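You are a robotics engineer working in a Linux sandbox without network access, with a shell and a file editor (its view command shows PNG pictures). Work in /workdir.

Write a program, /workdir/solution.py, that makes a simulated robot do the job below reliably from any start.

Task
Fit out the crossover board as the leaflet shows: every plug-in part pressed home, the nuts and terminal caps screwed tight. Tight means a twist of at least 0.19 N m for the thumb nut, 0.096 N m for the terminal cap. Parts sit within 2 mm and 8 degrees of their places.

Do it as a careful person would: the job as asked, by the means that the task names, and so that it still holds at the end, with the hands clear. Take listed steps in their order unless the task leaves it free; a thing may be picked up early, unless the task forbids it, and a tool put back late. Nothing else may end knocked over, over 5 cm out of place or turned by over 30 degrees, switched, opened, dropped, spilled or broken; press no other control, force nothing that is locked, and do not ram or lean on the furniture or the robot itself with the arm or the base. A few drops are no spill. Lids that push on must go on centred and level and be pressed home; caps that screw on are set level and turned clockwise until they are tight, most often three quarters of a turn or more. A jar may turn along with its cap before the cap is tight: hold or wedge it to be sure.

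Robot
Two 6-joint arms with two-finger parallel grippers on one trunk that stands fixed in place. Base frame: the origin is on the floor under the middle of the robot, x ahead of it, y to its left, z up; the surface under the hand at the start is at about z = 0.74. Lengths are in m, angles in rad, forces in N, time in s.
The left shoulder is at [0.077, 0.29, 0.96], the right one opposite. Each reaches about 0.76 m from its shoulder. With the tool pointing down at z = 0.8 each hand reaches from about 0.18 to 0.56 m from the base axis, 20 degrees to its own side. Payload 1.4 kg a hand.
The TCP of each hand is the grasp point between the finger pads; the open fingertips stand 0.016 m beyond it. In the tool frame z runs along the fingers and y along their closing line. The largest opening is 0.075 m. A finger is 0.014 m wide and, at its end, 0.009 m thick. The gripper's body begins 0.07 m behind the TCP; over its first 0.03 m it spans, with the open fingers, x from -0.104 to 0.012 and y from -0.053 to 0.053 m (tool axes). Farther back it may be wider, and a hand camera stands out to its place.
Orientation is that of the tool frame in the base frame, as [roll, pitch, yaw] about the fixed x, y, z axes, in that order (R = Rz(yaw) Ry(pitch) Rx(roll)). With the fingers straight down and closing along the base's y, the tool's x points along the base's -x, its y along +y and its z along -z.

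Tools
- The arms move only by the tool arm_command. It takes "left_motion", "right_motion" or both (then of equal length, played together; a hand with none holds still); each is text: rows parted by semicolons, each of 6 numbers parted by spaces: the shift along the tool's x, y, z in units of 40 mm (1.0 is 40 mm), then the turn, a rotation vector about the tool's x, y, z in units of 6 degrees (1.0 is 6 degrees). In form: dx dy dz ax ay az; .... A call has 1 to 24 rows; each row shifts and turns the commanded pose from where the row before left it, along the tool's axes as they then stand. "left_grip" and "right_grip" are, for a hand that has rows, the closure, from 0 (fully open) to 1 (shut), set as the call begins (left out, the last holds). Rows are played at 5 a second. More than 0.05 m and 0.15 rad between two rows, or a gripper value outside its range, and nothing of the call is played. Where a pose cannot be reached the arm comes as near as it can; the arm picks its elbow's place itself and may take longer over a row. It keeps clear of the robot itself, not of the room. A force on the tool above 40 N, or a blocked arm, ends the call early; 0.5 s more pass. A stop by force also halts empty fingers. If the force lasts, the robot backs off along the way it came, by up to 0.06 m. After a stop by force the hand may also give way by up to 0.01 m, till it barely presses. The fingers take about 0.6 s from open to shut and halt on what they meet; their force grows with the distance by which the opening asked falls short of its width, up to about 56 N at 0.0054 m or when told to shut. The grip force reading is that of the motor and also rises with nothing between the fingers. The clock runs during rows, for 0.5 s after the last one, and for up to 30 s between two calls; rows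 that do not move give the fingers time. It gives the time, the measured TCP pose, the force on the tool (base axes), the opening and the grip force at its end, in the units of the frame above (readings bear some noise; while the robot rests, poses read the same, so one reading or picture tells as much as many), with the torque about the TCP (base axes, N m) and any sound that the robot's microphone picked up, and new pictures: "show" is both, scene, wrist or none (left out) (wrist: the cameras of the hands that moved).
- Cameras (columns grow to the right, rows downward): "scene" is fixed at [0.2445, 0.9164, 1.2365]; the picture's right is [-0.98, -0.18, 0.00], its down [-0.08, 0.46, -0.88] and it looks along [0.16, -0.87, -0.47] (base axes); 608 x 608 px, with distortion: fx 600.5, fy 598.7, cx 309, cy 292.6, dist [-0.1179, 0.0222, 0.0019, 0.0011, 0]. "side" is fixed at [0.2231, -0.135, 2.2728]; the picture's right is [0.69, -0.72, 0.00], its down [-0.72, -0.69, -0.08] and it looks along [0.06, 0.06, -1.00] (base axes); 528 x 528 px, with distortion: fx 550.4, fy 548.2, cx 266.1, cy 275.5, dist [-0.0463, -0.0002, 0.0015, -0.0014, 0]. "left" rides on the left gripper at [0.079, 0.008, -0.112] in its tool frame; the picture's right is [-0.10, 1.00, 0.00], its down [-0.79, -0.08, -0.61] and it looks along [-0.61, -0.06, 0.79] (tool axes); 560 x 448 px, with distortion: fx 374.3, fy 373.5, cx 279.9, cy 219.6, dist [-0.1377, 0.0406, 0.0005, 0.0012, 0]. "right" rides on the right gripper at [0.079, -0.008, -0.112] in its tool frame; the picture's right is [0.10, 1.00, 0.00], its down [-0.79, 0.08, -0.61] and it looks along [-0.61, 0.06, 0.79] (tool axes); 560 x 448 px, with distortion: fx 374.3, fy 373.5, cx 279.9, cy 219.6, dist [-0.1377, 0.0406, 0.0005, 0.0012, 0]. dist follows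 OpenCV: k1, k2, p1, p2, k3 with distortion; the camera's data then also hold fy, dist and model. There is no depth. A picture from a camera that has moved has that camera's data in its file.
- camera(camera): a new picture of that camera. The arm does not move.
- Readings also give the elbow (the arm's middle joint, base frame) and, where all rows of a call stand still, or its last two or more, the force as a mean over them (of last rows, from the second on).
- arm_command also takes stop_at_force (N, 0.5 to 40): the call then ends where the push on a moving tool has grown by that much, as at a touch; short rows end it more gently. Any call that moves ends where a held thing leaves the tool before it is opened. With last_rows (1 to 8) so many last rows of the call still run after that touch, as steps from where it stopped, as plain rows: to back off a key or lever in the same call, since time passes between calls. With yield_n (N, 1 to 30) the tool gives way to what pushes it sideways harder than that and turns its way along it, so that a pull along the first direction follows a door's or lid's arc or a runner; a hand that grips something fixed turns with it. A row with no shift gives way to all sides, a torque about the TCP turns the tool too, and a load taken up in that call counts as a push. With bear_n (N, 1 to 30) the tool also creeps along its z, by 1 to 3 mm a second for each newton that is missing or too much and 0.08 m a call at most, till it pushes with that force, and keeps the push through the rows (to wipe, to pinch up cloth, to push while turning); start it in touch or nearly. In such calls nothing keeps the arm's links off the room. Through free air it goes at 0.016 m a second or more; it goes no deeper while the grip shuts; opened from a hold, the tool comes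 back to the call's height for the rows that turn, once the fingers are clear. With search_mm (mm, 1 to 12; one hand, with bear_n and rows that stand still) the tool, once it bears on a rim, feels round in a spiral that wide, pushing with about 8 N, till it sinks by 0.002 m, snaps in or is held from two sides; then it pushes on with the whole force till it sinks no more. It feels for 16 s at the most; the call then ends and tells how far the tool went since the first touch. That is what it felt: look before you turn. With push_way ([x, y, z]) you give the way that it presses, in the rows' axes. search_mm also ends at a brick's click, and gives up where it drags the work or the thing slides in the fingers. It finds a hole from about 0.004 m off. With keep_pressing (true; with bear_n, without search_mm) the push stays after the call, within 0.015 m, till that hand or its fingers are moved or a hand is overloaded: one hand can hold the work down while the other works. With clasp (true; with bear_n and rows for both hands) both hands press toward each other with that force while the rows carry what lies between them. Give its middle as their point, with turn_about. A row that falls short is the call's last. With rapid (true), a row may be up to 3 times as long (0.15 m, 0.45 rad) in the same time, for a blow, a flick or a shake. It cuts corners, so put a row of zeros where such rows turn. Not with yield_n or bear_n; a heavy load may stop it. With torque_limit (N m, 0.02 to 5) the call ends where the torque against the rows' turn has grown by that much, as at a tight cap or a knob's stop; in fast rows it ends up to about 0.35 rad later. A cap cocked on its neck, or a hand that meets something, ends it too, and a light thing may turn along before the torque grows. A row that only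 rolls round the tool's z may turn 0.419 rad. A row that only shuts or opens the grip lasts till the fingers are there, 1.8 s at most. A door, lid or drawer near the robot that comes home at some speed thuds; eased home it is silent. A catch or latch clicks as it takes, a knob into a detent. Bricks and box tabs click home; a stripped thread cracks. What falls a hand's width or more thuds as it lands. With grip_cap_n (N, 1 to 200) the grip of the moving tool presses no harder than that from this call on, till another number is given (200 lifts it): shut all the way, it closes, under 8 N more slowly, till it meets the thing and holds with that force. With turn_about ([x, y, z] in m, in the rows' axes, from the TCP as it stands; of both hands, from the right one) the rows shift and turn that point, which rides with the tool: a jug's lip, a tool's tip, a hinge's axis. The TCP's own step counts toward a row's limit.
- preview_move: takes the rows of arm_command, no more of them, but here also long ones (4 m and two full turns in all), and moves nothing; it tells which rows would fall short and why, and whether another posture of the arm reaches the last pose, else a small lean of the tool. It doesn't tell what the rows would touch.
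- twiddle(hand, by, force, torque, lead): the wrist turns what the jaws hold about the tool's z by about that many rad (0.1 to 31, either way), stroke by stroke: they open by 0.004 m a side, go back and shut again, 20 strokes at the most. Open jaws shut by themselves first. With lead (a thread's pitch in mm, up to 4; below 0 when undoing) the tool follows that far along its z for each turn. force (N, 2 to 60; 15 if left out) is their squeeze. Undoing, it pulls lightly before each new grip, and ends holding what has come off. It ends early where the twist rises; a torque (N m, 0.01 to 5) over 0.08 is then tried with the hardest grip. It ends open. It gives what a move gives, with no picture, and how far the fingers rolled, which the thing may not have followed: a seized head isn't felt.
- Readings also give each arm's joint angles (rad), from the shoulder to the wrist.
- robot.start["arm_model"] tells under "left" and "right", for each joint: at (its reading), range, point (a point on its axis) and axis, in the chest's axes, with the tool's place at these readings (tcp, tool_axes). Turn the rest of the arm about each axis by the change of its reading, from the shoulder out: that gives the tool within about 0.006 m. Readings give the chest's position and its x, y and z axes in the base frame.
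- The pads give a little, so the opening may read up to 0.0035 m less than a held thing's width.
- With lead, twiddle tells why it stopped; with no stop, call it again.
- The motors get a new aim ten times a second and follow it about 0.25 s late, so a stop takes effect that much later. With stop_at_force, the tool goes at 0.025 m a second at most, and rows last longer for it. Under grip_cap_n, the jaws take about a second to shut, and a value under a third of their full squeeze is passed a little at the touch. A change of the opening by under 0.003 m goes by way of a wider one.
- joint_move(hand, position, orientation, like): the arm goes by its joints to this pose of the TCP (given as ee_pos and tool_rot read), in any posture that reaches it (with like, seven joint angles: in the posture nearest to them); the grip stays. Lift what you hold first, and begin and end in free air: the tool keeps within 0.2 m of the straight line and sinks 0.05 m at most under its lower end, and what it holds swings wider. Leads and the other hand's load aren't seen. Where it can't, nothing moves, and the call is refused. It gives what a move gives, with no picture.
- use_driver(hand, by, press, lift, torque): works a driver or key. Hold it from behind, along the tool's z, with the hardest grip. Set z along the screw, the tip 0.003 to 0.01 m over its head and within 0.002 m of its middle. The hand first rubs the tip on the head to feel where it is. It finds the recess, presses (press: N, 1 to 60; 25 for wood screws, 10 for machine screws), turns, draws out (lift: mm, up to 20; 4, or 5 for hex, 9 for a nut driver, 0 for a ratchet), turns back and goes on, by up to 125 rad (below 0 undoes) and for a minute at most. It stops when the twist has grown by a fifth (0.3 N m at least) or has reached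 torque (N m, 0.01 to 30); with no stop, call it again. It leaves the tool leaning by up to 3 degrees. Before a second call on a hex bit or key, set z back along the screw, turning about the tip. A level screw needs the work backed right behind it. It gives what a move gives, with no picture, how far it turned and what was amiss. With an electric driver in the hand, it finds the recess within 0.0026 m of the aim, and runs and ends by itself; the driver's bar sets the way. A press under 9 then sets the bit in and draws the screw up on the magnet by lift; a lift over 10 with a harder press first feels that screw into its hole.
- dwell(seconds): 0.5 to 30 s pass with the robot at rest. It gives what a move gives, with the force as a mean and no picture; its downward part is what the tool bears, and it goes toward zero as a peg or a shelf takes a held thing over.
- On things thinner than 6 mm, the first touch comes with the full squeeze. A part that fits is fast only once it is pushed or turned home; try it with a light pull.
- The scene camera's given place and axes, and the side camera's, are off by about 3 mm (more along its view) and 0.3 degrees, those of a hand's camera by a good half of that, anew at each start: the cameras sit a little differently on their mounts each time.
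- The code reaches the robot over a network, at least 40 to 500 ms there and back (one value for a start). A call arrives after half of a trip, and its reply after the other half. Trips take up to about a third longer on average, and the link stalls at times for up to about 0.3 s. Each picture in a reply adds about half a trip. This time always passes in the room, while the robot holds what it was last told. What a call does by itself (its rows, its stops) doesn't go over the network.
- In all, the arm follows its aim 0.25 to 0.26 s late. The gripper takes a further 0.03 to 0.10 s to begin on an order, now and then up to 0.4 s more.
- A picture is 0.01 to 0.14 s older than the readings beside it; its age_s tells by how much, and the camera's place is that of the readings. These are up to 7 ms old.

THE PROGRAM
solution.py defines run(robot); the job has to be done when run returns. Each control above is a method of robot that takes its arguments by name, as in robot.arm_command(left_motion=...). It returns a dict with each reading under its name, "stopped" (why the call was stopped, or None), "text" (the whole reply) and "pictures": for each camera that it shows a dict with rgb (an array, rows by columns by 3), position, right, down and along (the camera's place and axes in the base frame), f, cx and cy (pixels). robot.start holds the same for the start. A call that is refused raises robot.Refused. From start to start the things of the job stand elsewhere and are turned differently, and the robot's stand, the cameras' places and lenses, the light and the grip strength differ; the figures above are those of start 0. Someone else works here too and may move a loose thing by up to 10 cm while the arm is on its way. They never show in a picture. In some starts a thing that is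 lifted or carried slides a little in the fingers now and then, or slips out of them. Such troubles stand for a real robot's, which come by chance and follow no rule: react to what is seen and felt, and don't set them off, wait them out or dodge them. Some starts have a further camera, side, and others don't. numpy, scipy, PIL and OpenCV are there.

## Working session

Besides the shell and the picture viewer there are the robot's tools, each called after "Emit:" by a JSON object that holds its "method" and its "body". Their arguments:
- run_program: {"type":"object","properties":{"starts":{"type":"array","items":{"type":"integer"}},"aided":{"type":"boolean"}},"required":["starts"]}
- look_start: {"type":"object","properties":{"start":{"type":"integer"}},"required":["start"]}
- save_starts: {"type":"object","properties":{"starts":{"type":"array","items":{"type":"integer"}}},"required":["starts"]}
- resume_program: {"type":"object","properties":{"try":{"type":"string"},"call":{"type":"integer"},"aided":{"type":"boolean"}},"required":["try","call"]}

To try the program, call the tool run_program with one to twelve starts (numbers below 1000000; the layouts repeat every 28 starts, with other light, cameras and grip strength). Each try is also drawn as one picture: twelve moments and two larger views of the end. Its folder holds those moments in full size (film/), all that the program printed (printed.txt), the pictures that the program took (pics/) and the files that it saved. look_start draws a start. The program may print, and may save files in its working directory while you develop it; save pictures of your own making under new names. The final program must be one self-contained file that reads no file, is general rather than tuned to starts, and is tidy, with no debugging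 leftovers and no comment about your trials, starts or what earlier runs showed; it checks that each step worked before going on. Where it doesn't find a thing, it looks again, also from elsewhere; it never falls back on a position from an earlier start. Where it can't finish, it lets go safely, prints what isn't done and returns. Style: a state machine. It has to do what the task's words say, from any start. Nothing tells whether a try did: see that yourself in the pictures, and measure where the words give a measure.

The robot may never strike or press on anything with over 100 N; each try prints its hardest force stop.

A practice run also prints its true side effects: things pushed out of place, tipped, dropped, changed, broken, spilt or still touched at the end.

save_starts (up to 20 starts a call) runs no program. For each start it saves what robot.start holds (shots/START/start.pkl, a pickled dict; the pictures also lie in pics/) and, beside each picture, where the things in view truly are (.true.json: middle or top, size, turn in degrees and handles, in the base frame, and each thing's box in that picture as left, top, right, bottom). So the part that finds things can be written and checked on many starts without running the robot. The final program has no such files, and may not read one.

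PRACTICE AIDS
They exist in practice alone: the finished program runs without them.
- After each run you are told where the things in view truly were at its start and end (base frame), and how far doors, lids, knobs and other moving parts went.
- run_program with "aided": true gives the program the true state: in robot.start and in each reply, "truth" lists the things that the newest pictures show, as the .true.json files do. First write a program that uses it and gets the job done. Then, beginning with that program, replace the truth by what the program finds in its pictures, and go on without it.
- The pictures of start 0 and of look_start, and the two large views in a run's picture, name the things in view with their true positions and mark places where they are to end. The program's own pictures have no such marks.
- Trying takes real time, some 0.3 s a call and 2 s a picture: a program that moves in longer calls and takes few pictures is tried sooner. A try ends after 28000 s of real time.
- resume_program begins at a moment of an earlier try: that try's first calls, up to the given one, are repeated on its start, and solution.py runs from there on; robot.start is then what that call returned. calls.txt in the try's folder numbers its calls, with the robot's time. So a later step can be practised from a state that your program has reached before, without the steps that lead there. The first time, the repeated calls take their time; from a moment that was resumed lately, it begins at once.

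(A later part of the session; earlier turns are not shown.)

```bash
cd /workdir; cat src/i_move.py dev/trace.py dev/harness.py dev/build.py dev/t103.py
```

```text
from h_rig import *
from itertools import islice, repeat


# ------------------------------------------------------- moving about the bench

PARKED = {side: inverse(inv(ARM_BASE[side]) @ downward([310, 445 * sign, 1000], 0.3 * sign, 0.25))
          for side, sign in zip(SIDES, (1, -1))}
TRAVEL_GAP = 14.0


class NoWay(Trouble):
    """The arms cannot get to where they are wanted."""


class Part:
    """A part, with its pose on the bench or in a hand.

    The score tells how well pictures bear the pose out; rough means that only its whereabouts are known."""

    def __init__(self, kind, pose, score=0.0, rough=False):
        self.kind, self.pose, self.score, self.rough = kind, pose, score, rough
        self.sure = self.pins_known = False
        self.in_hand = self.place = None
        self.failures = self.moves = 0

    @property
    def upright(self):
        return self.pose[2, 2] > 0.9

    @property
    def solids(self):
        kind = self.kind
        if self.rough:
            return [Solid(shift(self.pose[:3, 3]), [norm(kind.half[1:]) + 3] * 2 + [kind.half.max() + 5], True)]
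        body = Solid(self.pose, kind.half, kind.round)
        if not kind.pitch or self.place:
            return [body]
        pins = self.pose @ shift([0, 0, -kind.half[2] - PIN_LENGTH / 2])
        return [body, Solid(pins, [1, kind.pitch / 2 + 1, PIN_LENGTH / 2])]


class Mover(Rig):
    """The rig, with what it knows of the things around it."""

    def __init__(self, robot):
        super().__init__(robot)
        self.parts = []
        self.backdrop = [BACK_OF_BENCH]
        self.random = np.random.default_rng(0)

    def things(self, skip=None):
        """What stands on the board and the table."""
        return FITTINGS + [solid for part in self.parts if part is not skip and part.in_hand is None for solid in part.solids]

    def obstacles(self, skip=None):
        beam = Solid(self.calibration.arms['base'] @ BEAM.pose, BEAM.half)
        return [TABLE_TOP, beam] + self.backdrop + BOARD + RAILS + self.things(skip)

    def room(self, arm, joints, opening=None, skip=None):
        """How far the arm keeps from the obstacles at each set of joint angles."""
        return gaps(arm.balls(joints, opening)[..., 1:, :], self.obstacles(skip))

    def room_between(self, joints, openings):
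        """How far the arms keep from each other, at their joint angles and openings."""
        a, b = (arm.balls(joints[arm], openings[arm]) for arm in self.arms)
        links = len(LINK_BALLS) + 2
        return np.min([hand_gaps(balls, arm.tool(joints[arm]), openings[arm]) for arm, balls in zip(self.arms, (b, a))]
                      + [ball_gaps(a[..., :links, :], b[..., :links, :]) - 10], 0)

    def backed(self, arm, joints, back):
        return np.clip(self.calibration.joints(arm.side, arm.tool(joints) @ shift([0, 0, -back])), JOINT_LOW, JOINT_HIGH)

    def raised(self, arm, joints, height):
        lifted = self.calibration.joints(arm.side, shift([0, 0, height]) @ arm.tool(joints))
        return lifted if arm.leeway(lifted) > 0.02 else np.clip(joints + np.array([0, -1.5, 1, 0, 0, 0]) * height / 400,
                                                                JOINT_LOW + 0.03, JOINT_HIGH - 0.03)

    def routes(self, arm, start, goal, opening):
        """Joint paths from the start to the goal that keep clear of the obstacles, the plainest first."""
        leave, arrive = self.backed(arm, start, 60), self.backed(arm, goal, 60)
        detours = [[], [arrive], [leave], [leave, arrive]]
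        for height in (50, 110):
            up, over = self.raised(arm, start, height), self.raised(arm, goal, height)
            detours += [[self.raised(arm, (start + goal) / 2, height)], [up], [over], [up, over]]
        detours += [[leave, PARKED[arm.side], arrive], [up, PARKED[arm.side], over]]
        detours += [[up, (up + over) / 2 + self.random.normal(0, 0.4, 6), over] for _ in range(25)]
        for detour in detours:
            path = interpolate([start] + detour + [goal])
            if all(arm.leeway(joints) > -0.03 for joints in detour) and arm.spares_itself(path[2:-2]).all():
                if keeps_clear(self.room(arm, path, opening), TRAVEL_GAP):
                    yield path

    def clear_paths(self, stands, goals, openings):
        """Paths on which the arms that have goals get there from their stands at the same time, if there are any."""
        choices = [self.routes(arm, stands[arm], goals[arm], openings[arm]) if arm in goals
                   else repeat(np.array([stands[arm]] * 2)) for arm in self.arms]
        for pair in islice(zip(*choices), 14 if len(goals) == 1 else 2):
            paths = dict(zip(self.arms, pair))
            rows = {arm: np.vstack([stands[arm], path]) for arm, path in pace(paths, 0.6).items()}
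            if keeps_clear(self.room_between(rows, openings), 20):
                return {arm: paths[arm] for arm in goals}

    def schedules(self, goals):
        """Ways to reach the goals in stages: at once, in turn, and with one arm or both parked first."""
        yield [goals]
        for parked in range(3):
            for order in (self.arms, self.arms[::-1]):
                stages = [{arm: PARKED[arm.side]} for arm in order[::-1][:parked]] + [{arm: goals[arm]} for arm in order if arm in goals]
                if len(stages) > 1:
                    yield stages

    def travel(self, goals, grips=None, **options):
        """Take one arm or both to joint angles, and their fingers to the openings in grips."""
        grips = grips or {}
        openings = {arm: max(arm.opening, grips.get(arm, 0)) for arm in self.arms}
        for stages in self.schedules(goals):
            stands, plan = {arm: arm.joints for arm in self.arms}, []
            for stage in stages:
                plan.append(self.clear_paths(stands, stage, openings))
                stands |= stage
                if not plan[-1]:
                    break
            else:
                for paths in plan[:-1]:
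                    self.run_paths(paths, grips)
                return self.run_paths(plan[-1], grips, **options)
        raise NoWay('there is no clear way')

    def run_paths(self, paths, grips, **options):
        for arm in paths:
            self.anchor(arm)
            arm.trim = np.eye(4)
        reply = self.follow(paths, grips={arm: grips[arm] for arm in grips if arm in paths}, hold=1, **options)
        for arm, path in paths.items():
            miss = norm((forward(arm.joints) - forward(path[-1]))[:3, 3])
            arm.adrift |= miss > 10
            if miss > 20:
                raise Trouble('an arm has been held up on its way')
        return reply

    def picture(self, camera, reply=None):
        """The camera's picture in the reply, or else a new one."""
        return (reply or {}).get('pictures', {}).get(camera) or self.robot.camera(camera=camera)['pictures'][camera]

    def look(self, arm, reply=None):
        view = self.view(arm, self.picture(arm.side, reply))
        carried = [Solid(each.pose @ each.load.in_hand, each.load.kind.half + 2, each.load.kind.round)
                   for each in self.arms if each.load]
        self.learn(arm, view, self.things() + carried + [self.other(arm).hand] * self.are_close())
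        return view

    def are_close(self):
        return bool(norm(self.arms[0].pose[:3, 3] - self.arms[1].pose[:3, 3]) < 330)

    def viewpoints(self, arm, target, distances=(180, 240), elevations=(55, 88), apart_from=(), aims=(2, 19), count=1):
        """Joint angles at which the hand's camera has the target ahead of its fingers, the nearest first."""
        draw = lambda low, high: self.random.uniform(low, high, 3000)
        bearing = turn(2, draw(-np.pi, np.pi)) @ turn(1, (90 + draw(*elevations)) * DEG)
        cameras = (shift(target) @ bearing @ shift(-draw(*distances)[:, None] * EZ) @ turn(2, draw(-np.pi, np.pi))
                   @ turn(0, -draw(*aims) * DEG))
        joints = self.calibration.joints(arm.side, cameras @ inv(arm.mount))
        cost = norm((joints - arm.joints) * [2, 2, 1.5, 1, 1, 0.7]) + 0.004 * norm(cameras[:, :3, 3] - target)
        cost += 2 * np.maximum(0.6 + (cameras @ inv(arm.mount))[:, 2, 2], 0)
        for view in apart_from:
            cost += 6 * np.maximum(0.55 - norm(unit(view.eye - target) + bearing[:, :3, 2]), 0)
        order = np.flatnonzero(arm.can_take(joints, 0.06 if self.calibration.sightings[arm.side] else 0.3))
        order, found = order[np.argsort(cost[order])], []
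        for batch in (order[:8], order[8:80]):
            if len(batch) and len(found) < count:
                found += list(joints[batch[self.room(arm, joints[batch], None if arm.load else OPEN) > 20]])
        return found[:count]

    def look_from(self, arm, joints):
        return self.look(arm, self.go_alone(arm, joints, None if arm.load else OPEN))

    def go_alone(self, arm, joints, opening=None):
        """Take an arm to joint angles and a picture from there, with the other arm out of the way."""
        idle = self.other(arm)
        goals = {arm: joints} | ({idle: PARKED[idle.side]} if np.abs(idle.joints - PARKED[idle.side]).max() > 0.1 else {})
        return self.travel(goals, {arm: opening} if opening else {}, show='wrist' if len(goals) == 1 else 'none')


def keeps_clear(room, gap):
    """Whether a path keeps the gap, or near its ends at least no less than the ends themselves."""
    steps = np.arange(len(room))
    return bool(np.all(room >= np.minimum(gap, np.minimum(room[0] + steps, room[-1] + steps[::-1]) - 1.5)))
def _wrap(cls, name, after=None, before=None):
    old = getattr(cls, name)
    def new(self, *a, **k):
        note = before(self, *a, **k) if before else None
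        out = old(self, *a, **k)
        if after: after(self, out, note, *a, **k)
        return out
    setattr(cls, name, new)
def _at(m): return f'#{m.robot.count}'
def _r(x, n=1): return np.round(np.array(x, float), n).tolist()
def _step(j, state):
    log(f'{_at(j.rig)} t{getattr(j.rig, "clock", 0):.0f} cpu{time.process_time():.0f} {state.name}', j.place.kind.name if j.place and state.name in ('LOCATE', 'TIGHTEN', 'SEARCH') else '') if state.name != 'CHOOSE' else 0
_wrap(Job, 'step', before=_step)
def _call(m, out, note, *a, **k):
    m.clock = out['clock']; m.reply = out
    x = [l.strip() for l in out['text'].splitlines() if 'heard' in l or 'out of reach' in l]
    if x or (out['stopped'] and 'torque grew' not in out['stopped']): log('   ', _at(m), x, out['stopped'] or '')
_wrap(Rig, 'call', _call)
_wrap(Looker, 'take_stock', lambda m, o, n, area, v: log('    stock', len(v), [(p.kind.name[:6], _r(p.pose[:2, 3], 0), _r(p.score)) for p in m.loose() if np.all((p.pose[:2, 3] > area[0]) & (p.pose[:2, 3] < area[1]))]))
_wrap(Looker, 'measure', lambda m, o, n, p, v, l: log('    measure', p.kind.name, len(v), o, _r(p.pose[:3, 3]), 'up', _r(p.pose[2, :3], 2), 'score', _r(p.score - 1, 2), 'rough' * bool(p.rough), 'pins' * bool(p.pins_known)))
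_refit, _RIG, _FITS = refit, [], open('fits.pkl', 'wb')
_wrap(Rig, '__init__', lambda m, *a: _RIG.append(m))
def refit(kind, view, pose, spread, solids=()):
    o = _refit(kind, view, pose, spread, solids); m = _RIG[0]; arm = m.holder
    log('    refit', _at(m), _r(o[1], 2), _r(show(inv(pose) @ o[0])))
    base = m.calibration.arms['base']
    T = sorted([t for t in m.robot.last.get('truth') or [] if t['name'] == kind.name], key=lambda t: norm(apply(base, 1000 * np.array(t['centre'])) - pose[:3, 3]))
    pickle.dump(dict(n=m.robot.count, kind=kind.name, seq=getattr(view, 'seq', None), lens=dict(f=view.focal[0], fy=view.focal[1], cx=view.centre[0], cy=view.centre[1], dist=view.dist), view=view.pose, free=np.packbits(view.free), hands=[(h.pose, h.opening) for h in view.hands], prior=pose, spread=spread, post=o[0], support=o[1], tool=arm and arm.pose, own=bool(arm) and norm(view.eye - (arm.pose @ arm.mount)[:3, 3]) < 3, truth=T[0] if T else None, base=base, solids=[(s.pose, s.half, s.round) for s in solids]), _FITS); _FITS.flush()
    return o
_roll = roll_evidence
def roll_evidence(view, pose, rolls):
    o = _roll(view, pose, rolls)
    log('      roll', None if o is None else (_r(o.max(), 2), np.argmax(o) / 2, _true(_RIG[0], CAN, pose @ rolls[np.argmax(o)])))
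    return o
_wrap(Handler, 'pick_up', before=lambda m, arm, p, g: log('    pick', arm.side, 'closing', _r(g[:3, 1], 2), 'z', _r(g[:3, 2], 2), 'at', _r(g[:3, 3]), 'down', _r((p.pose @ g)[2, 2], 2)))
_wrap(Handler, 'take', lambda m, o, n, arm, p, w, *a: log('    took', _at(m), arm.side, _r(w), _r(arm.opening)))
_wrap(Handler, 'hand_over', before=lambda m, arm, g: log('    pass', 'closing', _r(g[:3, 1], 2), 'z', _r(g[:3, 2], 2), 'at', _r(g[:3, 3])))
_wrap(Handler, 'examine', lambda m, o, n, arm: log('    examined', _r(show(inv(n) @ arm.load.in_hand))), lambda m, arm: arm.load.in_hand)
_wrap(Handler, 'lay_aside', lambda m, o, n, *a: log('    laid', _r(n.pose[:3, 3])), lambda m, arm, pl: arm.load)
def _settle(m, o, n, arm, pose):
    if norm(o) > 1.5: log('    settle', _at(m), _r(o))
_wrap(Rig, 'settle', _settle)
def _true(m, kind, pose):
    T = m.robot.last.get('truth') or []
    base = m.calibration.arms['base']
    middle = apply(pose, np.array([0, 0, -4.0 * bool(kind.pitch)]))
    T = [(apply(base, 1000 * np.array(t['centre'])) - middle, t) for t in T if t['name'] == kind.name]
    if not T: return ''
    d, t = min(T, key=lambda e: norm(e[0]))
    yaw = wrap(t['yaw'] + np.arctan2(base[1, 0], base[0, 0]) / DEG - np.arctan2(pose[1, 1], pose[0, 1]) / DEG, 180)
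    return f"TRUE {_r(d)} yaw {yaw:.0f} tilt {t['tilt']} vs {np.arccos(np.clip(pose[2, 2], -1, 1)) / DEG:.0f}"
def _td(m, o, n, arm, pose, spot, *a):
    off, z = m.offset(arm, pose); log('    touch', _at(m), 'aim', _r(spot * [1, 1, 57.3]), 'got', _r(off * [1, 1, 57.3]), 'z', _r(z), _true(m, arm.load.kind, arm.pose @ arm.load.in_hand))
def _ch(m, o, n, arm, view, *a):
    log('      hold', _true(m, arm.load.kind, arm.pose @ arm.load.in_hand))
_wrap(Handler, 'check_hold', _ch, lambda m, arm, *a: arm.load.in_hand)
def _vw(m, o, n, arm, picture): o.seq = picture.get('seq')
_wrap(Rig, 'view', _vw)
_wrap(Rig, 'anchor', before=lambda m, arm: arm.adrift and log('    anchor', _at(m), arm.side, _r(arm.slack * 1e3, 0)))
def _rp(m, o, n, paths, *a, **k):
    for arm, path in paths.items():
        miss = norm((forward(arm.joints) - forward(path[-1]))[:3, 3])
        if miss > 6: log('    short', _at(m), arm.side, _r(miss), _r(arm.slack * 1e3, 0))
_wrap(Mover, 'run_paths', _rp)
_wrap(Fitter, 'touch_down', _td)
def _ph(m, o, n, arm, pose):
    off, z = m.offset(arm, pose); log('      press', o, _r(off * [1, 1, 57.3]), 'z', _r(z), _true(m, arm.load.kind, arm.pose @ arm.load.in_hand))
_wrap(Fitter, 'press_home', _ph)
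def _lg(m, arm):
    pl = min(PLACES, key=lambda p: norm(p.pose[:3, 3] - (arm.pose @ arm.load.in_hand)[:3, 3]))
    log('    release', arm.side, 'off', _r((arm.pose @ arm.load.in_hand)[:3, 3] - pl.pose[:3, 3]), 'tool x', _r(arm.pose[:3, 0], 2), 'z', _r(arm.pose[:3, 2], 2))
_wrap(Handler, 'let_go', before=_lg)
def _sw(m, o, n, arm, pose, grasp, a, b, **k):
    if o['stopped'] or (b < a and (k.get('push') or k.get('speed'))): log('    swing', _at(m), arm.side, _r((a - b) / DEG), 'got', _r(m.swung(arm, pose, grasp) / DEG), 'z', _r(pose[2, 3]), 'tilt', _r(grasp[2, 2], 2), 'op', _r(arm.opening), 'stopped' * bool(o['stopped']))
_wrap(Fitter, 'swing', _sw)
def _wr(m, o, n, arm, pose, grasp, span, torque): log('      wrench', _at(m), o, _r(torque, 2), 'F', _r(arm.squeeze))
_wrap(Fitter, 'wrench', _wr)
def _seen(m, o, n, part, views):
    solids = BOARD + m.things(part)
    pose, s, _ = fit_part(part.kind, views, part.pose, spread_along(np.eye(4), [1, 1, 3], [1, 1, 2]), solids)
    log('    seen', part.kind.name[:6], o, len(views), _r(s, 2), _r(likeness(part.kind, pose, views, solids), 2), _r(pose[:3, 3] - part.pose[:3, 3]), 'h', _r(part.pose[2, 3] - part.place.pose[2, 3]), _true(m, part.kind, part.pose))
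_wrap(Looker, 'is_seated', _seen)
def _hover(m, o, n, arm, view, solids): m.learned = o
_wrap(Rig, 'learn', _hover)
_wrap(Fitter, 'find_way_in', before=lambda m, arm, place, pose: log('    hover', arm.side, 'learned', m.learned, 'trim', _r(show(arm.trim)), 'tool z', _r(arm.pose[:3, 2], 2)))
def show(T): v = untwist(T); return np.r_[v[:3], v[3:] / DEG]
_print = print
def print(*a): log('!!!', *a); _print(*a)
def run(robot):
    job = Job(Recorder(robot))
    try: job.run()
    except Exception: log(traceback.format_exc()); _print('CRASH')
    import resource; log('end', job.rig.robot.count, job.rig.clock, time.process_time(), resource.getrusage(resource.RUSAGE_SELF).ru_maxrss // 1024, 'MB')
import pickle
import time
import traceback
import sys
import numpy as np
np.set_printoptions(precision=2, suppress=True, linewidth=200)
LOGF = [None]


def log(*a):
    if LOGF[0] is None:
        LOGF[0] = open('log.txt', 'w')
    LOGF[0].write(' '.join(map(str, a)) + '\n'); LOGF[0].flush()


class Recorder:
    """Passes calls on to the robot and records them (pictures lie in pics/)."""

    def __init__(self, robot):
        self._robot = robot
        self.start = robot.start
        self.Refused = robot.Refused
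        self.count = 0
        self.last = robot.start
        self._file = open('calls.pkl', 'wb')
        self._save('start', {}, robot.start)

    def _save(self, name, args, reply):
        if isinstance(reply, dict):
            reply = dict(reply)
            reply['pictures'] = {k: {a: b for a, b in p.items() if a != 'rgb'} for k, p in reply.get('pictures', {}).items()}
        pickle.dump((name, args, reply), self._file)
        self._file.flush()

    def __getattr__(self, name):
        def call(**args):
            try:
                reply = getattr(self._robot, name)(**args)
            except self._robot.Refused as e:
                self._save(name, args, 'REFUSED ' + str(e))
                log('REFUSED', name, e)
                raise
            self.count += 1
            for side, picture in reply.get('pictures', {}).items(): picture['seq'] = (self.count, side)
            self.last = reply
            self._save(name, args, reply)
            return reply
        return call
import sys,re,glob,os
os.chdir('/workdir')
files=sorted(glob.glob('src/[a-z]_*.py'))
args=sys.argv[1:]
upto=[a for a in args if len(a)==1]
if upto: files=[f for f in files if f[4]<=upto[0]]
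extra=[a for a in args if len(a)>1]
parts=[];imports=[]
head=open('src/head.txt').read() if os.path.exists('src/head.txt') else ''
for f in files+extra:
    body=[]
    for line in open(f).read().splitlines():
        if re.match(r'from ([a-z]_\w+|harness) import \*',line): continue
        if re.match(r'(import|from) ',line):
            if line not in imports: imports.append(line)
            continue
        body.append(line)
    parts.append('\n'.join(body).strip('\n'))
std=[l for l in imports if not re.search('numpy|cv2|scipy',l)];ext=[l for l in imports if l not in std]
key=lambda l:(l.startswith('from'),l)
open('solution.py','w').write(head+'\n'.join(sorted(std,key=key))+'\n\n'+'\n'.join(sorted(ext,key=key))+'\n\n'+'\n\n\n'.join(parts)+'\n')
compile(open('solution.py').read(),'solution.py','exec')
print(len(open('solution.py').read().splitlines()),'lines')
import sys;sys.path[:0]=['/workdir/dev','/workdir/src']
from fv import *
import f_fit,re,collections
RUNS=[f'031_start{s}' for s in (1,4,6,7,10,11)]+[f'028_start{s}' for s in (3,5,6,8,23,26)]
def firsts(run):
    """Own-camera fits right after a pick."""
    txt=open(f'/workdir/runs/{run}/log.txt').read();ns=set()
    for m in re.finditer(r'    pick (?:.*\n){1,5}?    took #\d+ \w+ \[([\d.]+), ([\d.]+)\].*\n    refit #(\d+)',txt):
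        if m[1]==m[2]: ns.add(int(m[3]))
    return [h for h in fits(run) if h['own'] and h['n'] in ns]
SIGHT=turn(1,-37.6*DEG)
def squared(kind,I):
    y=I[1,:3];flat=unit(y*[1,1,0]) if kind.round and abs(y[2])<0.7 else np.round(y)
    I=I.copy();I[:3,:3]=Rotation.from_rotvec(np.cross(I[:3,:3]@flat,EY)).as_matrix()@I[:3,:3];return I
if __name__=='__main__':
  out=collections.defaultdict(list);D=[]
  for run in RUNS:
    seen=collections.Counter()
    for h in firsts(run):
        k=h['kind'];seen[k]+=1
        if seen[k]>3: continue
        v=fview(h);I=squared(k,inv(h['tool'])@h['prior']);P=h['tool']@I
        D.append((h,I))
        pose,s,_=fit_part(k,[v],P,spread_along(inv(I)@SIGHT,(1,.3,.4),(.3,.5,.3)),(),(4,3,2))
        d=inv(SIGHT)[:3,:3]@(inv(h['tool'])@pose-I)[:3,3];r=Rotation.from_matrix((inv(h['tool'])@pose@inv(I))[:3,:3]).as_rotvec()/DEG
        out[k.name].append([*d,r[1],s,h['support']])
        if s<h['support']-0.1 or abs(d[0])>1.5: print(run,h['n'],k.name,d,'%.2f %.2f'%(s,h['support']))
  np.set_printoptions(precision=2)
  for k,a in out.items(): a=np.array(a);print(f'{k:20s}',len(a),'mean',a.mean(0),'sd',a.std(0))
  pickle.dump([({**h,'kind':h['kind'].name},I) for h,I in D],open('/tmp/firsts.pkl','wb'))
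```

```bash
cd /workdir; cat src/j_grasp.py
```

```text
from i_move import *
import heapq
from functools import partial


# ------------------------------------------------------------------- grasps
# A grasp is the tool's pose in the part's frame.

APPROACH = 42.0
MARGINS = (7.0, 4.5, 3.0)
PASSING_COST, RELAY_COST = 4.0, 5.5
PICK_TILTS = np.array([-40, -30, -20, -11, -5, 0, 5, 11, 20, 30, 40])


class Grasps:
    """A set of grasps of one kind of part, each with the width held and a cost."""

    def __init__(self, kind, poses, cost=None):
        self.kind, self.poses = kind, poses
        x, y, z = np.abs(poses[:, :3, 1]).T
        across = kind.size[0] * np.hypot(x, y) if kind.round else kind.size[0] * x + kind.size[1] * y
        self.width = across + z * (kind.size[2] + PIN_LENGTH * bool(kind.pitch))
        self.cost = np.zeros(len(poses)) if cost is None else cost

    def __len__(self):
        return len(self.poses)

    def __getitem__(self, which):
        return Grasps(self.kind, self.poses[which], self.cost[which])

    def plus(self, cost):
        """The grasps that stay possible when a further cost is added, the cheapest first."""
        total = self.cost + cost
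        return Grasps(self.kind, self.poses, total)[np.argsort(total)[:np.isfinite(total).sum()]]

    def firmness(self):
        """The area (mm2) of the part's flank that lies well inside the pads."""
        half = self.kind.half
        low, high = self.kind.flank
        up, across = np.linspace(low + 0.5, high - 0.5, 12), np.linspace(-0.9, 0.9, 1 if self.kind.round else 8)
        breadth = np.full(len(self), 5.0) if self.kind.round else half[:2].sum() - self.width / 2
        sideways = np.cross(self.poses[:, :3, 1], EZ) * (breadth * (not self.kind.round))[:, None]
        points = (up[:, None, None] * EZ + across[:, None] * sideways[:, None, None]).reshape(len(self), -1, 3)
        x, _, z = np.moveaxis(apply(inv(self.poses), points), -1, 0)
        depth = np.min([7 - np.abs(x), FINGER_TIP - z, z + 8], 0)
        return np.clip(depth / 3, 0, 1).mean(1) * 2 * (high - low) * breadth

    def tip_heights(self):
        """How far the fingers stay above the part's bottom."""
        return apply(self.poses, FINGER_POINTS)[..., 2].min(1) + self.kind.half[2]

    def varied(self, count):
        """The cheapest few for each direction of the tool and each height of the fingertips on a plug-in part."""
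        heights = np.round((self.poses[:, 2, 3] + FINGER_TIP * self.poses[:, 2, 2]) / 3) * bool(self.kind.pitch)
        return self.first_of(np.c_[np.round(self.poses[:, :3, 1:3].reshape(-1, 6), 2), heights], count)

    def first_of(self, keys, count=1):
        """The cheapest few for each row of keys, the cheapest first."""
        group = np.unique(keys + 0.0, axis=0, return_inverse=True)[1].ravel()
        order = np.lexsort((self.cost, group))
        return self[order[np.arange(len(order)) - np.searchsorted(group[order], group[order]) < count]].plus(0)


def grasp_family(kind, closings, approach, tilts, offsets, depth_step):
    """Grasps that close along the given axes and come from near the given direction, all in the part's frame."""
    reach = norm(kind.half)
    places = shift([[x, 0, z] for x in offsets for z in np.arange(-reach - 12, reach - 8, depth_step)])
    turns = np.array([frame(np.cross(closing, approach), approach - closing * (closing @ approach), np.zeros(3))
                      for closing in closings])
    grasps = Grasps(kind, ((turns[:, None] @ turn(1, np.array(tilts) * DEG))[:, :, None] @ places).reshape(-1, 4, 4))
    firmness = grasps.firmness()
    return grasps.plus(np.where(firmness > 24, (150 if kind is CAN else 60) / (firmness + 1), np.inf))


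def closing_axes(kind, count):
    angles = np.arange(count if kind.round else 4) * 2 * np.pi / (count if kind.round else 4)
    return np.stack([np.cos(angles), np.sin(angles), 0 * angles], -1)


def from_above(grasps):
    """Those grasps that leave the foot of an upright part free, and bear on its middle."""
    heights, middle = grasps.tip_heights(), apply(grasps.poses, np.array([[0, 0, 8.0]]))[:, 0, :2]
    return grasps.plus(np.where(heights > 2.4, ramp(heights, 4.5, 2) + 0.01 * norm(middle) ** 2, np.inf))


@lru_cache(None)
def head_grasps(kind):
    """Grasps with which a part may be fitted; for a part without pins, all close along its y."""
    closings, offsets = (closing_axes(kind, 36), (-4, 0, 4)) if kind.pitch else ([EY], (0,))
    return from_above(grasp_family(kind, closings, -EZ, (-35, -25, -12, 0, 12, 25, 35), offsets, 1.0)).varied(1)


@lru_cache(None)
def passing_grasps(kind):
    """Grasps from the sides and from below, for a hand that holds a part only until the other takes it back."""
    families = [grasp_family(kind, closing_axes(kind, 8), -EZ, tilts, offsets, 1.5)
                for tilts, offsets in (((90, 270), np.array([1.5, 4.5]) - kind.half[2]), ((180,), (0,)))]
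    poses, cost = (np.concatenate([getattr(family, name) for family in families]) for name in ('poses', 'cost'))
    return Grasps(kind, poses, cost).plus(0.02 * np.sum(poses[:, :3, 2] * poses[:, :3, 3], -1) + 0.5).varied(1)


def square_grasps(part):
    """Grasps from above that close squarely on the flanks of a loose part."""
    kind, down = part.kind, -part.pose[2, :3]
    if kind.round and abs(down[2]) < 0.8:
        closings = np.outer([1, -1], unit(np.cross(down, EZ)))
    else:
        closings = [axis for axis in closing_axes(kind, 24) if abs(axis @ down) < 0.75]
    grasps = grasp_family(kind, closings, down, PICK_TILTS, range(-12, 13, 3) if len(closings) < 5 else (0,), 1.0)
    return from_above(grasps) if part.upright and not kind.pitch else grasps


def makeshift_grasps(part, lean=0.0):
    """Grasps from above that close in any direction, lean off the level; good enough to move a part to a better place."""
    kind = part.kind
    turns = downward(part.pose[:3, 3], np.arange(0, 360, 10)[:, None] * DEG, PICK_TILTS * DEG).reshape(-1, 4, 4)
    turns = inv(part.pose) @ turns @ turn(0, lean)
    turns = turns @ shift(np.outer(turns[:, 2, 1], [0, -PIN_LENGTH / 2 * bool(kind.pitch), 0]))
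    poses = (turns[:, None] @ shift([[x, 0, z] for x in (-6, -3, 0, 3, 6) for z in np.arange(-22, -5, 1.5)])).reshape(-1, 4, 4)
    line = np.linspace(-0.8, 0.8, 4)
    x, y, z = np.moveaxis(apply(inv(poses), np.stack(np.meshgrid(line, line, line), -1).reshape(-1, 3) * kind.half), -1, 0)
    between = np.clip(np.minimum(8.5 - np.abs(x), FINGER_TIP - z) / 3, 0, 1)
    held = 2 * np.prod(kind.size) ** (2 / 3) * np.minimum(*[(between * (side * (y - y.mean(1, keepdims=True)) > 0)).mean(1) for side in (1, -1)])
    along = np.abs(poses[:, :3, 1])
    square = np.maximum(np.hypot(along[:, 0], along[:, 1]), along[:, 2]) if kind.round else along.max(1)
    return Grasps(kind, poses).plus(np.where(held > 50, 200 / (held + 1) + 7 * (1 - square) + 0.7 * along[:, 2], np.inf))


def open_balls(openings):
    """The hand as balls, for each of the openings."""
    return hand_balls(0) + np.multiply.outer(np.minimum(openings, OPEN), hand_balls(1) - hand_balls(0))


def hands_apart(kind, grasp, others):
    """How far two hands keep from each other when the part goes from the grasp to each of the others."""
    width = Grasps(kind, grasp[None]).width[0]
    relative = inv(grasp) @ others.poses
    room = np.full(len(others), -1.0)
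    for taken in np.unique(others.width.round()):
        which = np.flatnonzero(others.width.round() == taken)
        gap = np.full(len(which), np.inf)
        for giver, taker, back in ((width, taken + 2 * MARGINS[1], 0), (width + 2 * MARGINS[2], taken, 0),
                                   (width, taken + 2 * MARGINS[1], 15), (width + 2 * MARGINS[2], taken, -15)):
            live = gap > 1
            poses = shift([0, 0, -min(back, 0)]) @ relative[which[live]] @ shift([0, 0, -max(back, 0)])
            gap[live] = np.minimum(gap[live], hands_gap(poses, giver, taker))
        room[which] = gap
    return room


def takers(kind, grasp, choices):
    """Those of the choices with which the other hand can take a part over from the grasp."""
    choices = choices[choices.poses[:, :3, 2] @ grasp[:3, 2] < 0.45]
    room = hands_apart(kind, grasp, choices)
    choices = choices.plus(np.where(room > 1.5, 4 / np.maximum(room, 1) + 2 * ramp(room, 3, 1.5), np.inf))
    return choices.first_of(np.round(choices.poses[:, :3, 1:3].reshape(-1, 6), 2))


class Planner(Mover):
    """Chooses how to take a part, and how to pass it between the hands until one can fit it."""

    def posture_cost(self, arm, tools, lift):
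        """What speaks against each tool pose; infinite if it is out of reach, also when lifted or drawn back."""
        joints = self.calibration.joints(arm.side, np.stack([tools, shift([0, 0, lift]) @ tools, tools @ shift([0, 0, -APPROACH])]))
        leeway, elbow = arm.leeway(joints).min(0), np.minimum(joints, arm.posture(joints))[..., 2].min(0)
        fine = (leeway > 0.04) & (tools[:, 2, 2] < -0.6)
        fine[fine] = arm.can_take(joints[0, fine], 0.04)
        cost = 0.08 / np.maximum(leeway, 0.01) + 10 * ramp(elbow, 0.9, 0.4) ** 2
        return np.where(fine, cost + 5 * (1 + tools[:, 2, 2]), np.inf)

    def room_cost(self, arm, tools, openings, skip=None, backs=(0, 8, 20, APPROACH)):
        """What speaks against the room that the hand has on its way in; only the fingertips may go down to the table."""
        obstacles, room = self.obstacles(skip), np.full(len(tools), 8.0)
        balls = open_balls(openings)
        padded = balls + np.clip(0.08 * (6 - balls[..., 2:3]), 0, 6) * [0, 0, 0, 1]
        for back in backs:
            live = np.flatnonzero(room > 1)
            poses = tools[live] @ shift([0, 0, -back])
            there = place_balls(poses, padded[live])
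            room[live] = np.min([room[live], gaps(there, obstacles[2:], 8.0), 5 * gaps(there, obstacles[:1], 2.0),
                                 self.beam_room(arm, poses, balls[live])], 0)
        live = np.flatnonzero(room > 1)
        room[live] *= gaps(arm.links(self.calibration.joints(arm.side, tools[live]))[:, 1:], obstacles) > 8
        return np.where(room > 1, 1.5 / np.maximum(room, 1), np.inf)

    def beam_room(self, arm, tools, balls):
        """How far the hand keeps from the robot's own beam, both truly and by the readings that its controller goes by."""
        true, room = inv(self.calibration.arms['base']) @ tools, np.full(len(tools), np.inf)
        near = true[:, 0, 3] < 320
        read = ARM_BASE[arm.side] @ forward(self.calibration.joints(arm.side, tools[near]))
        room[near] = np.minimum(*[gaps(place_balls(poses, balls[near]), [BEAM], 8.0) for poses in (true[near], read)])
        return room

    def stand_cost(self, arm, tools, openings, lift, skip=None):
        cost = self.posture_cost(arm, tools, lift)
        live = np.isfinite(cost)
        cost[live] += self.room_cost(arm, tools[live], np.broadcast_to(openings, cost.shape)[live], skip)
        return cost

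    def can_press(self, arm, tools, openings):
        """Whether the motors can aim as far beyond each tool pose as it takes to press a part home."""
        joints = self.calibration.joints(arm.side, shift([0, 0, PIN_LENGTH / 2]) @ tools)
        aims = joints + arm.strain(joints, FINGER_TIP * EZ, [0, 0, -20])
        return (joint_room(aims) > 0) & (self.beam_room(arm, arm.tool(aims), open_balls(openings)) > 0)

    def margins(self, arm, part, grasps):
        """How much wider than the part the fingers may be on each side (zero if not at all), and the cost of that."""
        margin, cost = np.zeros(len(grasps)), np.full(len(grasps), np.inf)
        for each in MARGINS:
            todo = np.flatnonzero(margin == 0)
            cost[todo] = self.room_cost(arm, part.pose @ grasps.poses[todo], grasps.width[todo] + 2 * each, part) + 3 / each
            margin[todo[np.isfinite(cost[todo])]] = each
        return margin, cost

    def pick_grasps(self, arm, part, grasps):
        """Those of the grasps with which the arm can take a loose part up."""
        tips = apply(part.pose @ grasps.poses, np.array([[-7, 0, FINGER_TIP], [7, 0, FINGER_TIP]]))
        grasps = grasps[tips[..., 2].min(1) > TABLE + 0.5]
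        grasps = grasps.plus(self.posture_cost(arm, part.pose @ grasps.poses, 30))
        grasps = grasps[np.isfinite(self.room_cost(arm, part.pose @ grasps.poses, grasps.width + 2 * MARGINS[2], part, (0,)))]
        grasps = grasps.varied(3)[:600]
        return grasps.plus(self.margins(arm, part, grasps)[1] + self.random.uniform(0, 1.5 * part.failures, len(grasps)))

    def fitting(self, arm, place, grasps):
        """For each grasp: the cost of fitting a part with it, the part's pose for that, and how far it can be screwed."""
        kind = place.kind
        turns = np.arange(0, 360, 180 if kind.pitch else 7.5) * DEG
        poses = place.pose @ turn(2, turns)
        tools = (poses @ grasps.poses[:, None]).reshape(-1, 4, 4)
        openings = np.repeat(grasps.width, len(turns)) + 2 * MARGINS[0 if kind.torque else 2]
        cost = self.stand_cost(arm, tools, openings, place.lift + 15)
        if kind.pitch:
            live = np.flatnonzero(np.isfinite(cost))
            cost[live[~self.can_press(arm, tools[live], openings[live])]] = np.inf
        cost = cost.reshape(len(grasps), len(turns))
        spans = np.zeros(cost.shape)
        if kind.torque:
            worst = np.maximum.accumulate([np.roll(cost, steps, 1) for steps in range(28)])
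            strokes = worst[6:] + 10 / turns[6:28, None, None]
            cost, spans = strokes.min(0), turns[6 + strokes.argmin(0)]
        best = np.arange(len(grasps)), cost.argmin(1)
        return cost[best], poses[best[1]], spans[best]

    def fitting_grasps(self, arm, place):
        grasps = head_grasps(place.kind)
        grasps = grasps.plus(self.fitting(arm, place, grasps)[0])[:700]
        if place.kind.pitch:
            return grasps
        poses = turn(2, np.arange(0, 360, 30) * DEG) @ grasps.poses[:, None]
        return Grasps(place.kind, poses.reshape(-1, 4, 4), np.repeat(grasps.cost, 12))

    def direct_grasps(self, arm, place, grasps):
        """Those of the grasps with which the arm can go on to fit the part itself."""
        grasps = grasps[grasps.poses[:, 2, 2] < -0.6]
        if not place.kind.pitch:
            grasps = grasps.first_of(np.round(grasps.poses[:, 2], 1))
        grasps = grasps[:80]
        return grasps.plus(self.fitting(arm, place, grasps)[0])

    def meetings(self, giver, grasp, taken, back=APPROACH):
        """Joint angles at which the giver offers a part in mid-air, and at which the other hand waits, back mm short of
        its pose taken; that may be a stack of poses to choose from."""
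        taker = self.other(giver)
        middle = self.calibration.arms['base'][1, 3]
        spots = self.random.uniform([-70, middle - 130, 75], [70, middle + 130, 230], (6000, 3))
        parts = twist(np.c_[spots, Rotation.random(6000, self.random).as_rotvec()])
        tools = np.stack([parts @ grasp, parts @ taken])
        tools = tools[:, np.all(tools[..., 2, 2] < 0.35, 0)]
        cost, stands = 0.002 * tools[0, :, 2, 3], []
        for arm, poses in zip((giver, taker), tools):
            joints = self.calibration.joints(arm.side, np.stack([poses, poses @ shift([0, 0, -back])]))
            room = arm.leeway(joints).min(0)
            cost += np.where(room > 0.08, 0.08 / np.maximum(room, 0.08) + 0.15 * norm(joints[0] - arm.joints), np.inf)
            stands.append(joints)
        order = np.argsort(cost)[:min(np.isfinite(cost).sum(), 48)]
        for best in np.split(order, [6, 18]):
            (give, leave), (take, wait) = stands[0][:, best], stands[1][:, best]
            fine = giver.can_take(give) & taker.can_take(take) & (ball_gaps(giver.links(give), taker.links(take)) > 20)
            for arm, joints in ((giver, give), (giver, leave), (taker, take), (taker, wait)):
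                fine &= self.room(arm, joints) > 20
            fine &= hand_gaps(giver.links(give), taker.tool(take), 40) > 15
            fine &= hand_gaps(taker.links(take), giver.tool(give), 40) > 15
            yield from zip(give[fine], wait[fine])

    def plan_way(self, place, starts, most=3):
        """The cheapest chain of (arm, grasp) from one of the arms' start grasps to a grasp that fits the part, with
        most handovers at most, and its cost."""
        kind, queue = place.kind, []
        finals = {arm: self.fitting_grasps(arm, place) for arm in self.arms} if most else {}
        least = {arm: grasps.cost.min(initial=np.inf) for arm, grasps in finals.items()}

        def add(cost, way, arm, grasps, done):
            ahead = 0 if done else 2.5 + min(PASSING_COST + least[self.other(arm)], 2 * PASSING_COST + 2.5 + least[arm])
            for grasp, more in zip(grasps.poses, grasps.cost):
                if np.isfinite(ahead):
                    heapq.heappush(queue, (cost + more + ahead, self.random.random(), cost + more, way + [(arm, grasp)], done))

        for arm, grasps in starts.items():
            add(0, [], arm, self.direct_grasps(arm, place, grasps)[:1], True)
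            if most:
                add(0, [], arm, grasps.varied(1)[:60], False)
        for _ in range(150):
            if not queue:
                break
            *_, cost, way, done = heapq.heappop(queue)
            arm, grasp = way[-1]
            if done and all(next(self.meetings(a, g, h), None) for (a, g), (_, h) in zip(way, way[1:])):
                return way, cost
            if not done:
                taker = self.other(arm)
                add(cost + PASSING_COST, way, taker, takers(kind, grasp, finals[taker])[:3], True)
                if len(way) < most:
                    add(cost + PASSING_COST, way, taker, takers(kind, grasp, passing_grasps(kind))[:4], False)
        return None, np.inf

    def best_way(self, part, place):
        """The chain of (arm, grasp) that takes a loose part to its place, and its cost; none if it had better be moved first."""
        starts = {arm: self.pick_grasps(arm, part, square_grasps(part)) for arm in self.arms}
        if part.kind.pitch or not part.upright:
            return self.plan_way(place, starts)
        way, cost = self.plan_way(place, starts, 0)
        pick, fit = (min(grasps.cost.min(initial=np.inf) for grasps in sets)
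                     for sets in (starts.values(), (self.fitting_grasps(arm, place) for arm in self.arms)))
        return (way, cost) if cost < pick + fit + RELAY_COST * (1 + part.moves) else (None, np.inf)

    def best_shift(self, part):
        """An arm and a grasp with which a loose part can at least be moved, or None."""
        families = [square_grasps] + [partial(makeshift_grasps, lean=lean * DEG) for lean in (0, 12, -12, 20, -20)]
        options = []
        for family in families:
            for arm in self.arms:
                grasps = self.pick_grasps(arm, part, family(part))
                options += [(cost, arm, grasp) for cost, grasp in zip(grasps.cost[:1], grasps.poses)]
            if options and min(cost for cost, *_ in options) < 4.8:
                break
        return min(options, key=lambda option: option[0])[1:] if options else None

    def free_places(self, arm, part, goal):
        """Poses in which the arm can let its part go on the open table, those with room and near the goal first."""
        kind, grasp = part.kind, inv(part.in_hand)
        spots = np.stack(np.meshgrid(np.arange(TABLE_FRONT + 20, 230, 12), np.arange(-500, 540, 12), TABLE + 8), -1).reshape(-1, 3)
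        radius = kind.half[0] if kind.round and not kind.pitch else norm(kind.half[1:]) + 4
        room = gaps(np.c_[spots, np.full(len(spots), radius)][:, None], self.obstacles()[2:], 35)
        room = np.minimum(room, 3 * (spots[:, 0] - TABLE_FRONT - radius) + 10)
        stretch = np.maximum(norm((spots - arm.foot[:3, 3])[:, :2]) - 480, 0)
        cost = np.where(room > 5, 30 / np.maximum(room, 5) + 0.015 * norm((spots - goal)[:, :2]) + 0.03 * stretch, np.inf)
        sides = [(np.eye(4), 6 * bool(kind.pitch)), (turn(0, np.pi), 5)]
        sides += [(turn(1, np.pi / 2) @ turn(2, roll), 4 * (not kind.pitch) + 3 * (abs(np.sin(roll)) > 0.5 and not kind.round))
                  for roll in np.arange(0, 360, 15 if kind.round else 90) * DEG]
        fingers, options = place_balls(grasp, hand_balls(arm.opening + 2 * MARGINS[2]))[:2 * len(FINGER_POINTS), :3], []
        for side, extra in sides:
            bottom, tips = (apply(side, points)[:, 2].min() for points in (part_balls(kind)[:, :3], fingers))
            drop = max(bottom - tips + 1.5, 0)
            if (side @ grasp)[2, 2] < -0.6 and drop < 15:
                options += [(shift([0, 0, drop - bottom - 8]) @ turn(2, yaw) @ side, extra + drop / 2) for yaw in np.arange(0, 360, 15) * DEG]
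        for _ in range(80 * bool(options)):
            spot = spots[np.argmin(cost)]
            if not np.isfinite(cost.min()):
                return
            cost[norm(spots - spot) < 20] = np.inf
            poses = shift(spot) @ np.array([pose for pose, _ in options])
            against = self.stand_cost(arm, shift([0, 0, 2]) @ poses @ grasp, arm.opening + 2 * MARGINS[2], 30)
            against += [extra for _, extra in options]
            if against.min() < np.inf:
                cost[norm(spots - spot) < 35] = np.inf
                yield poses[np.argmin(against)]
```

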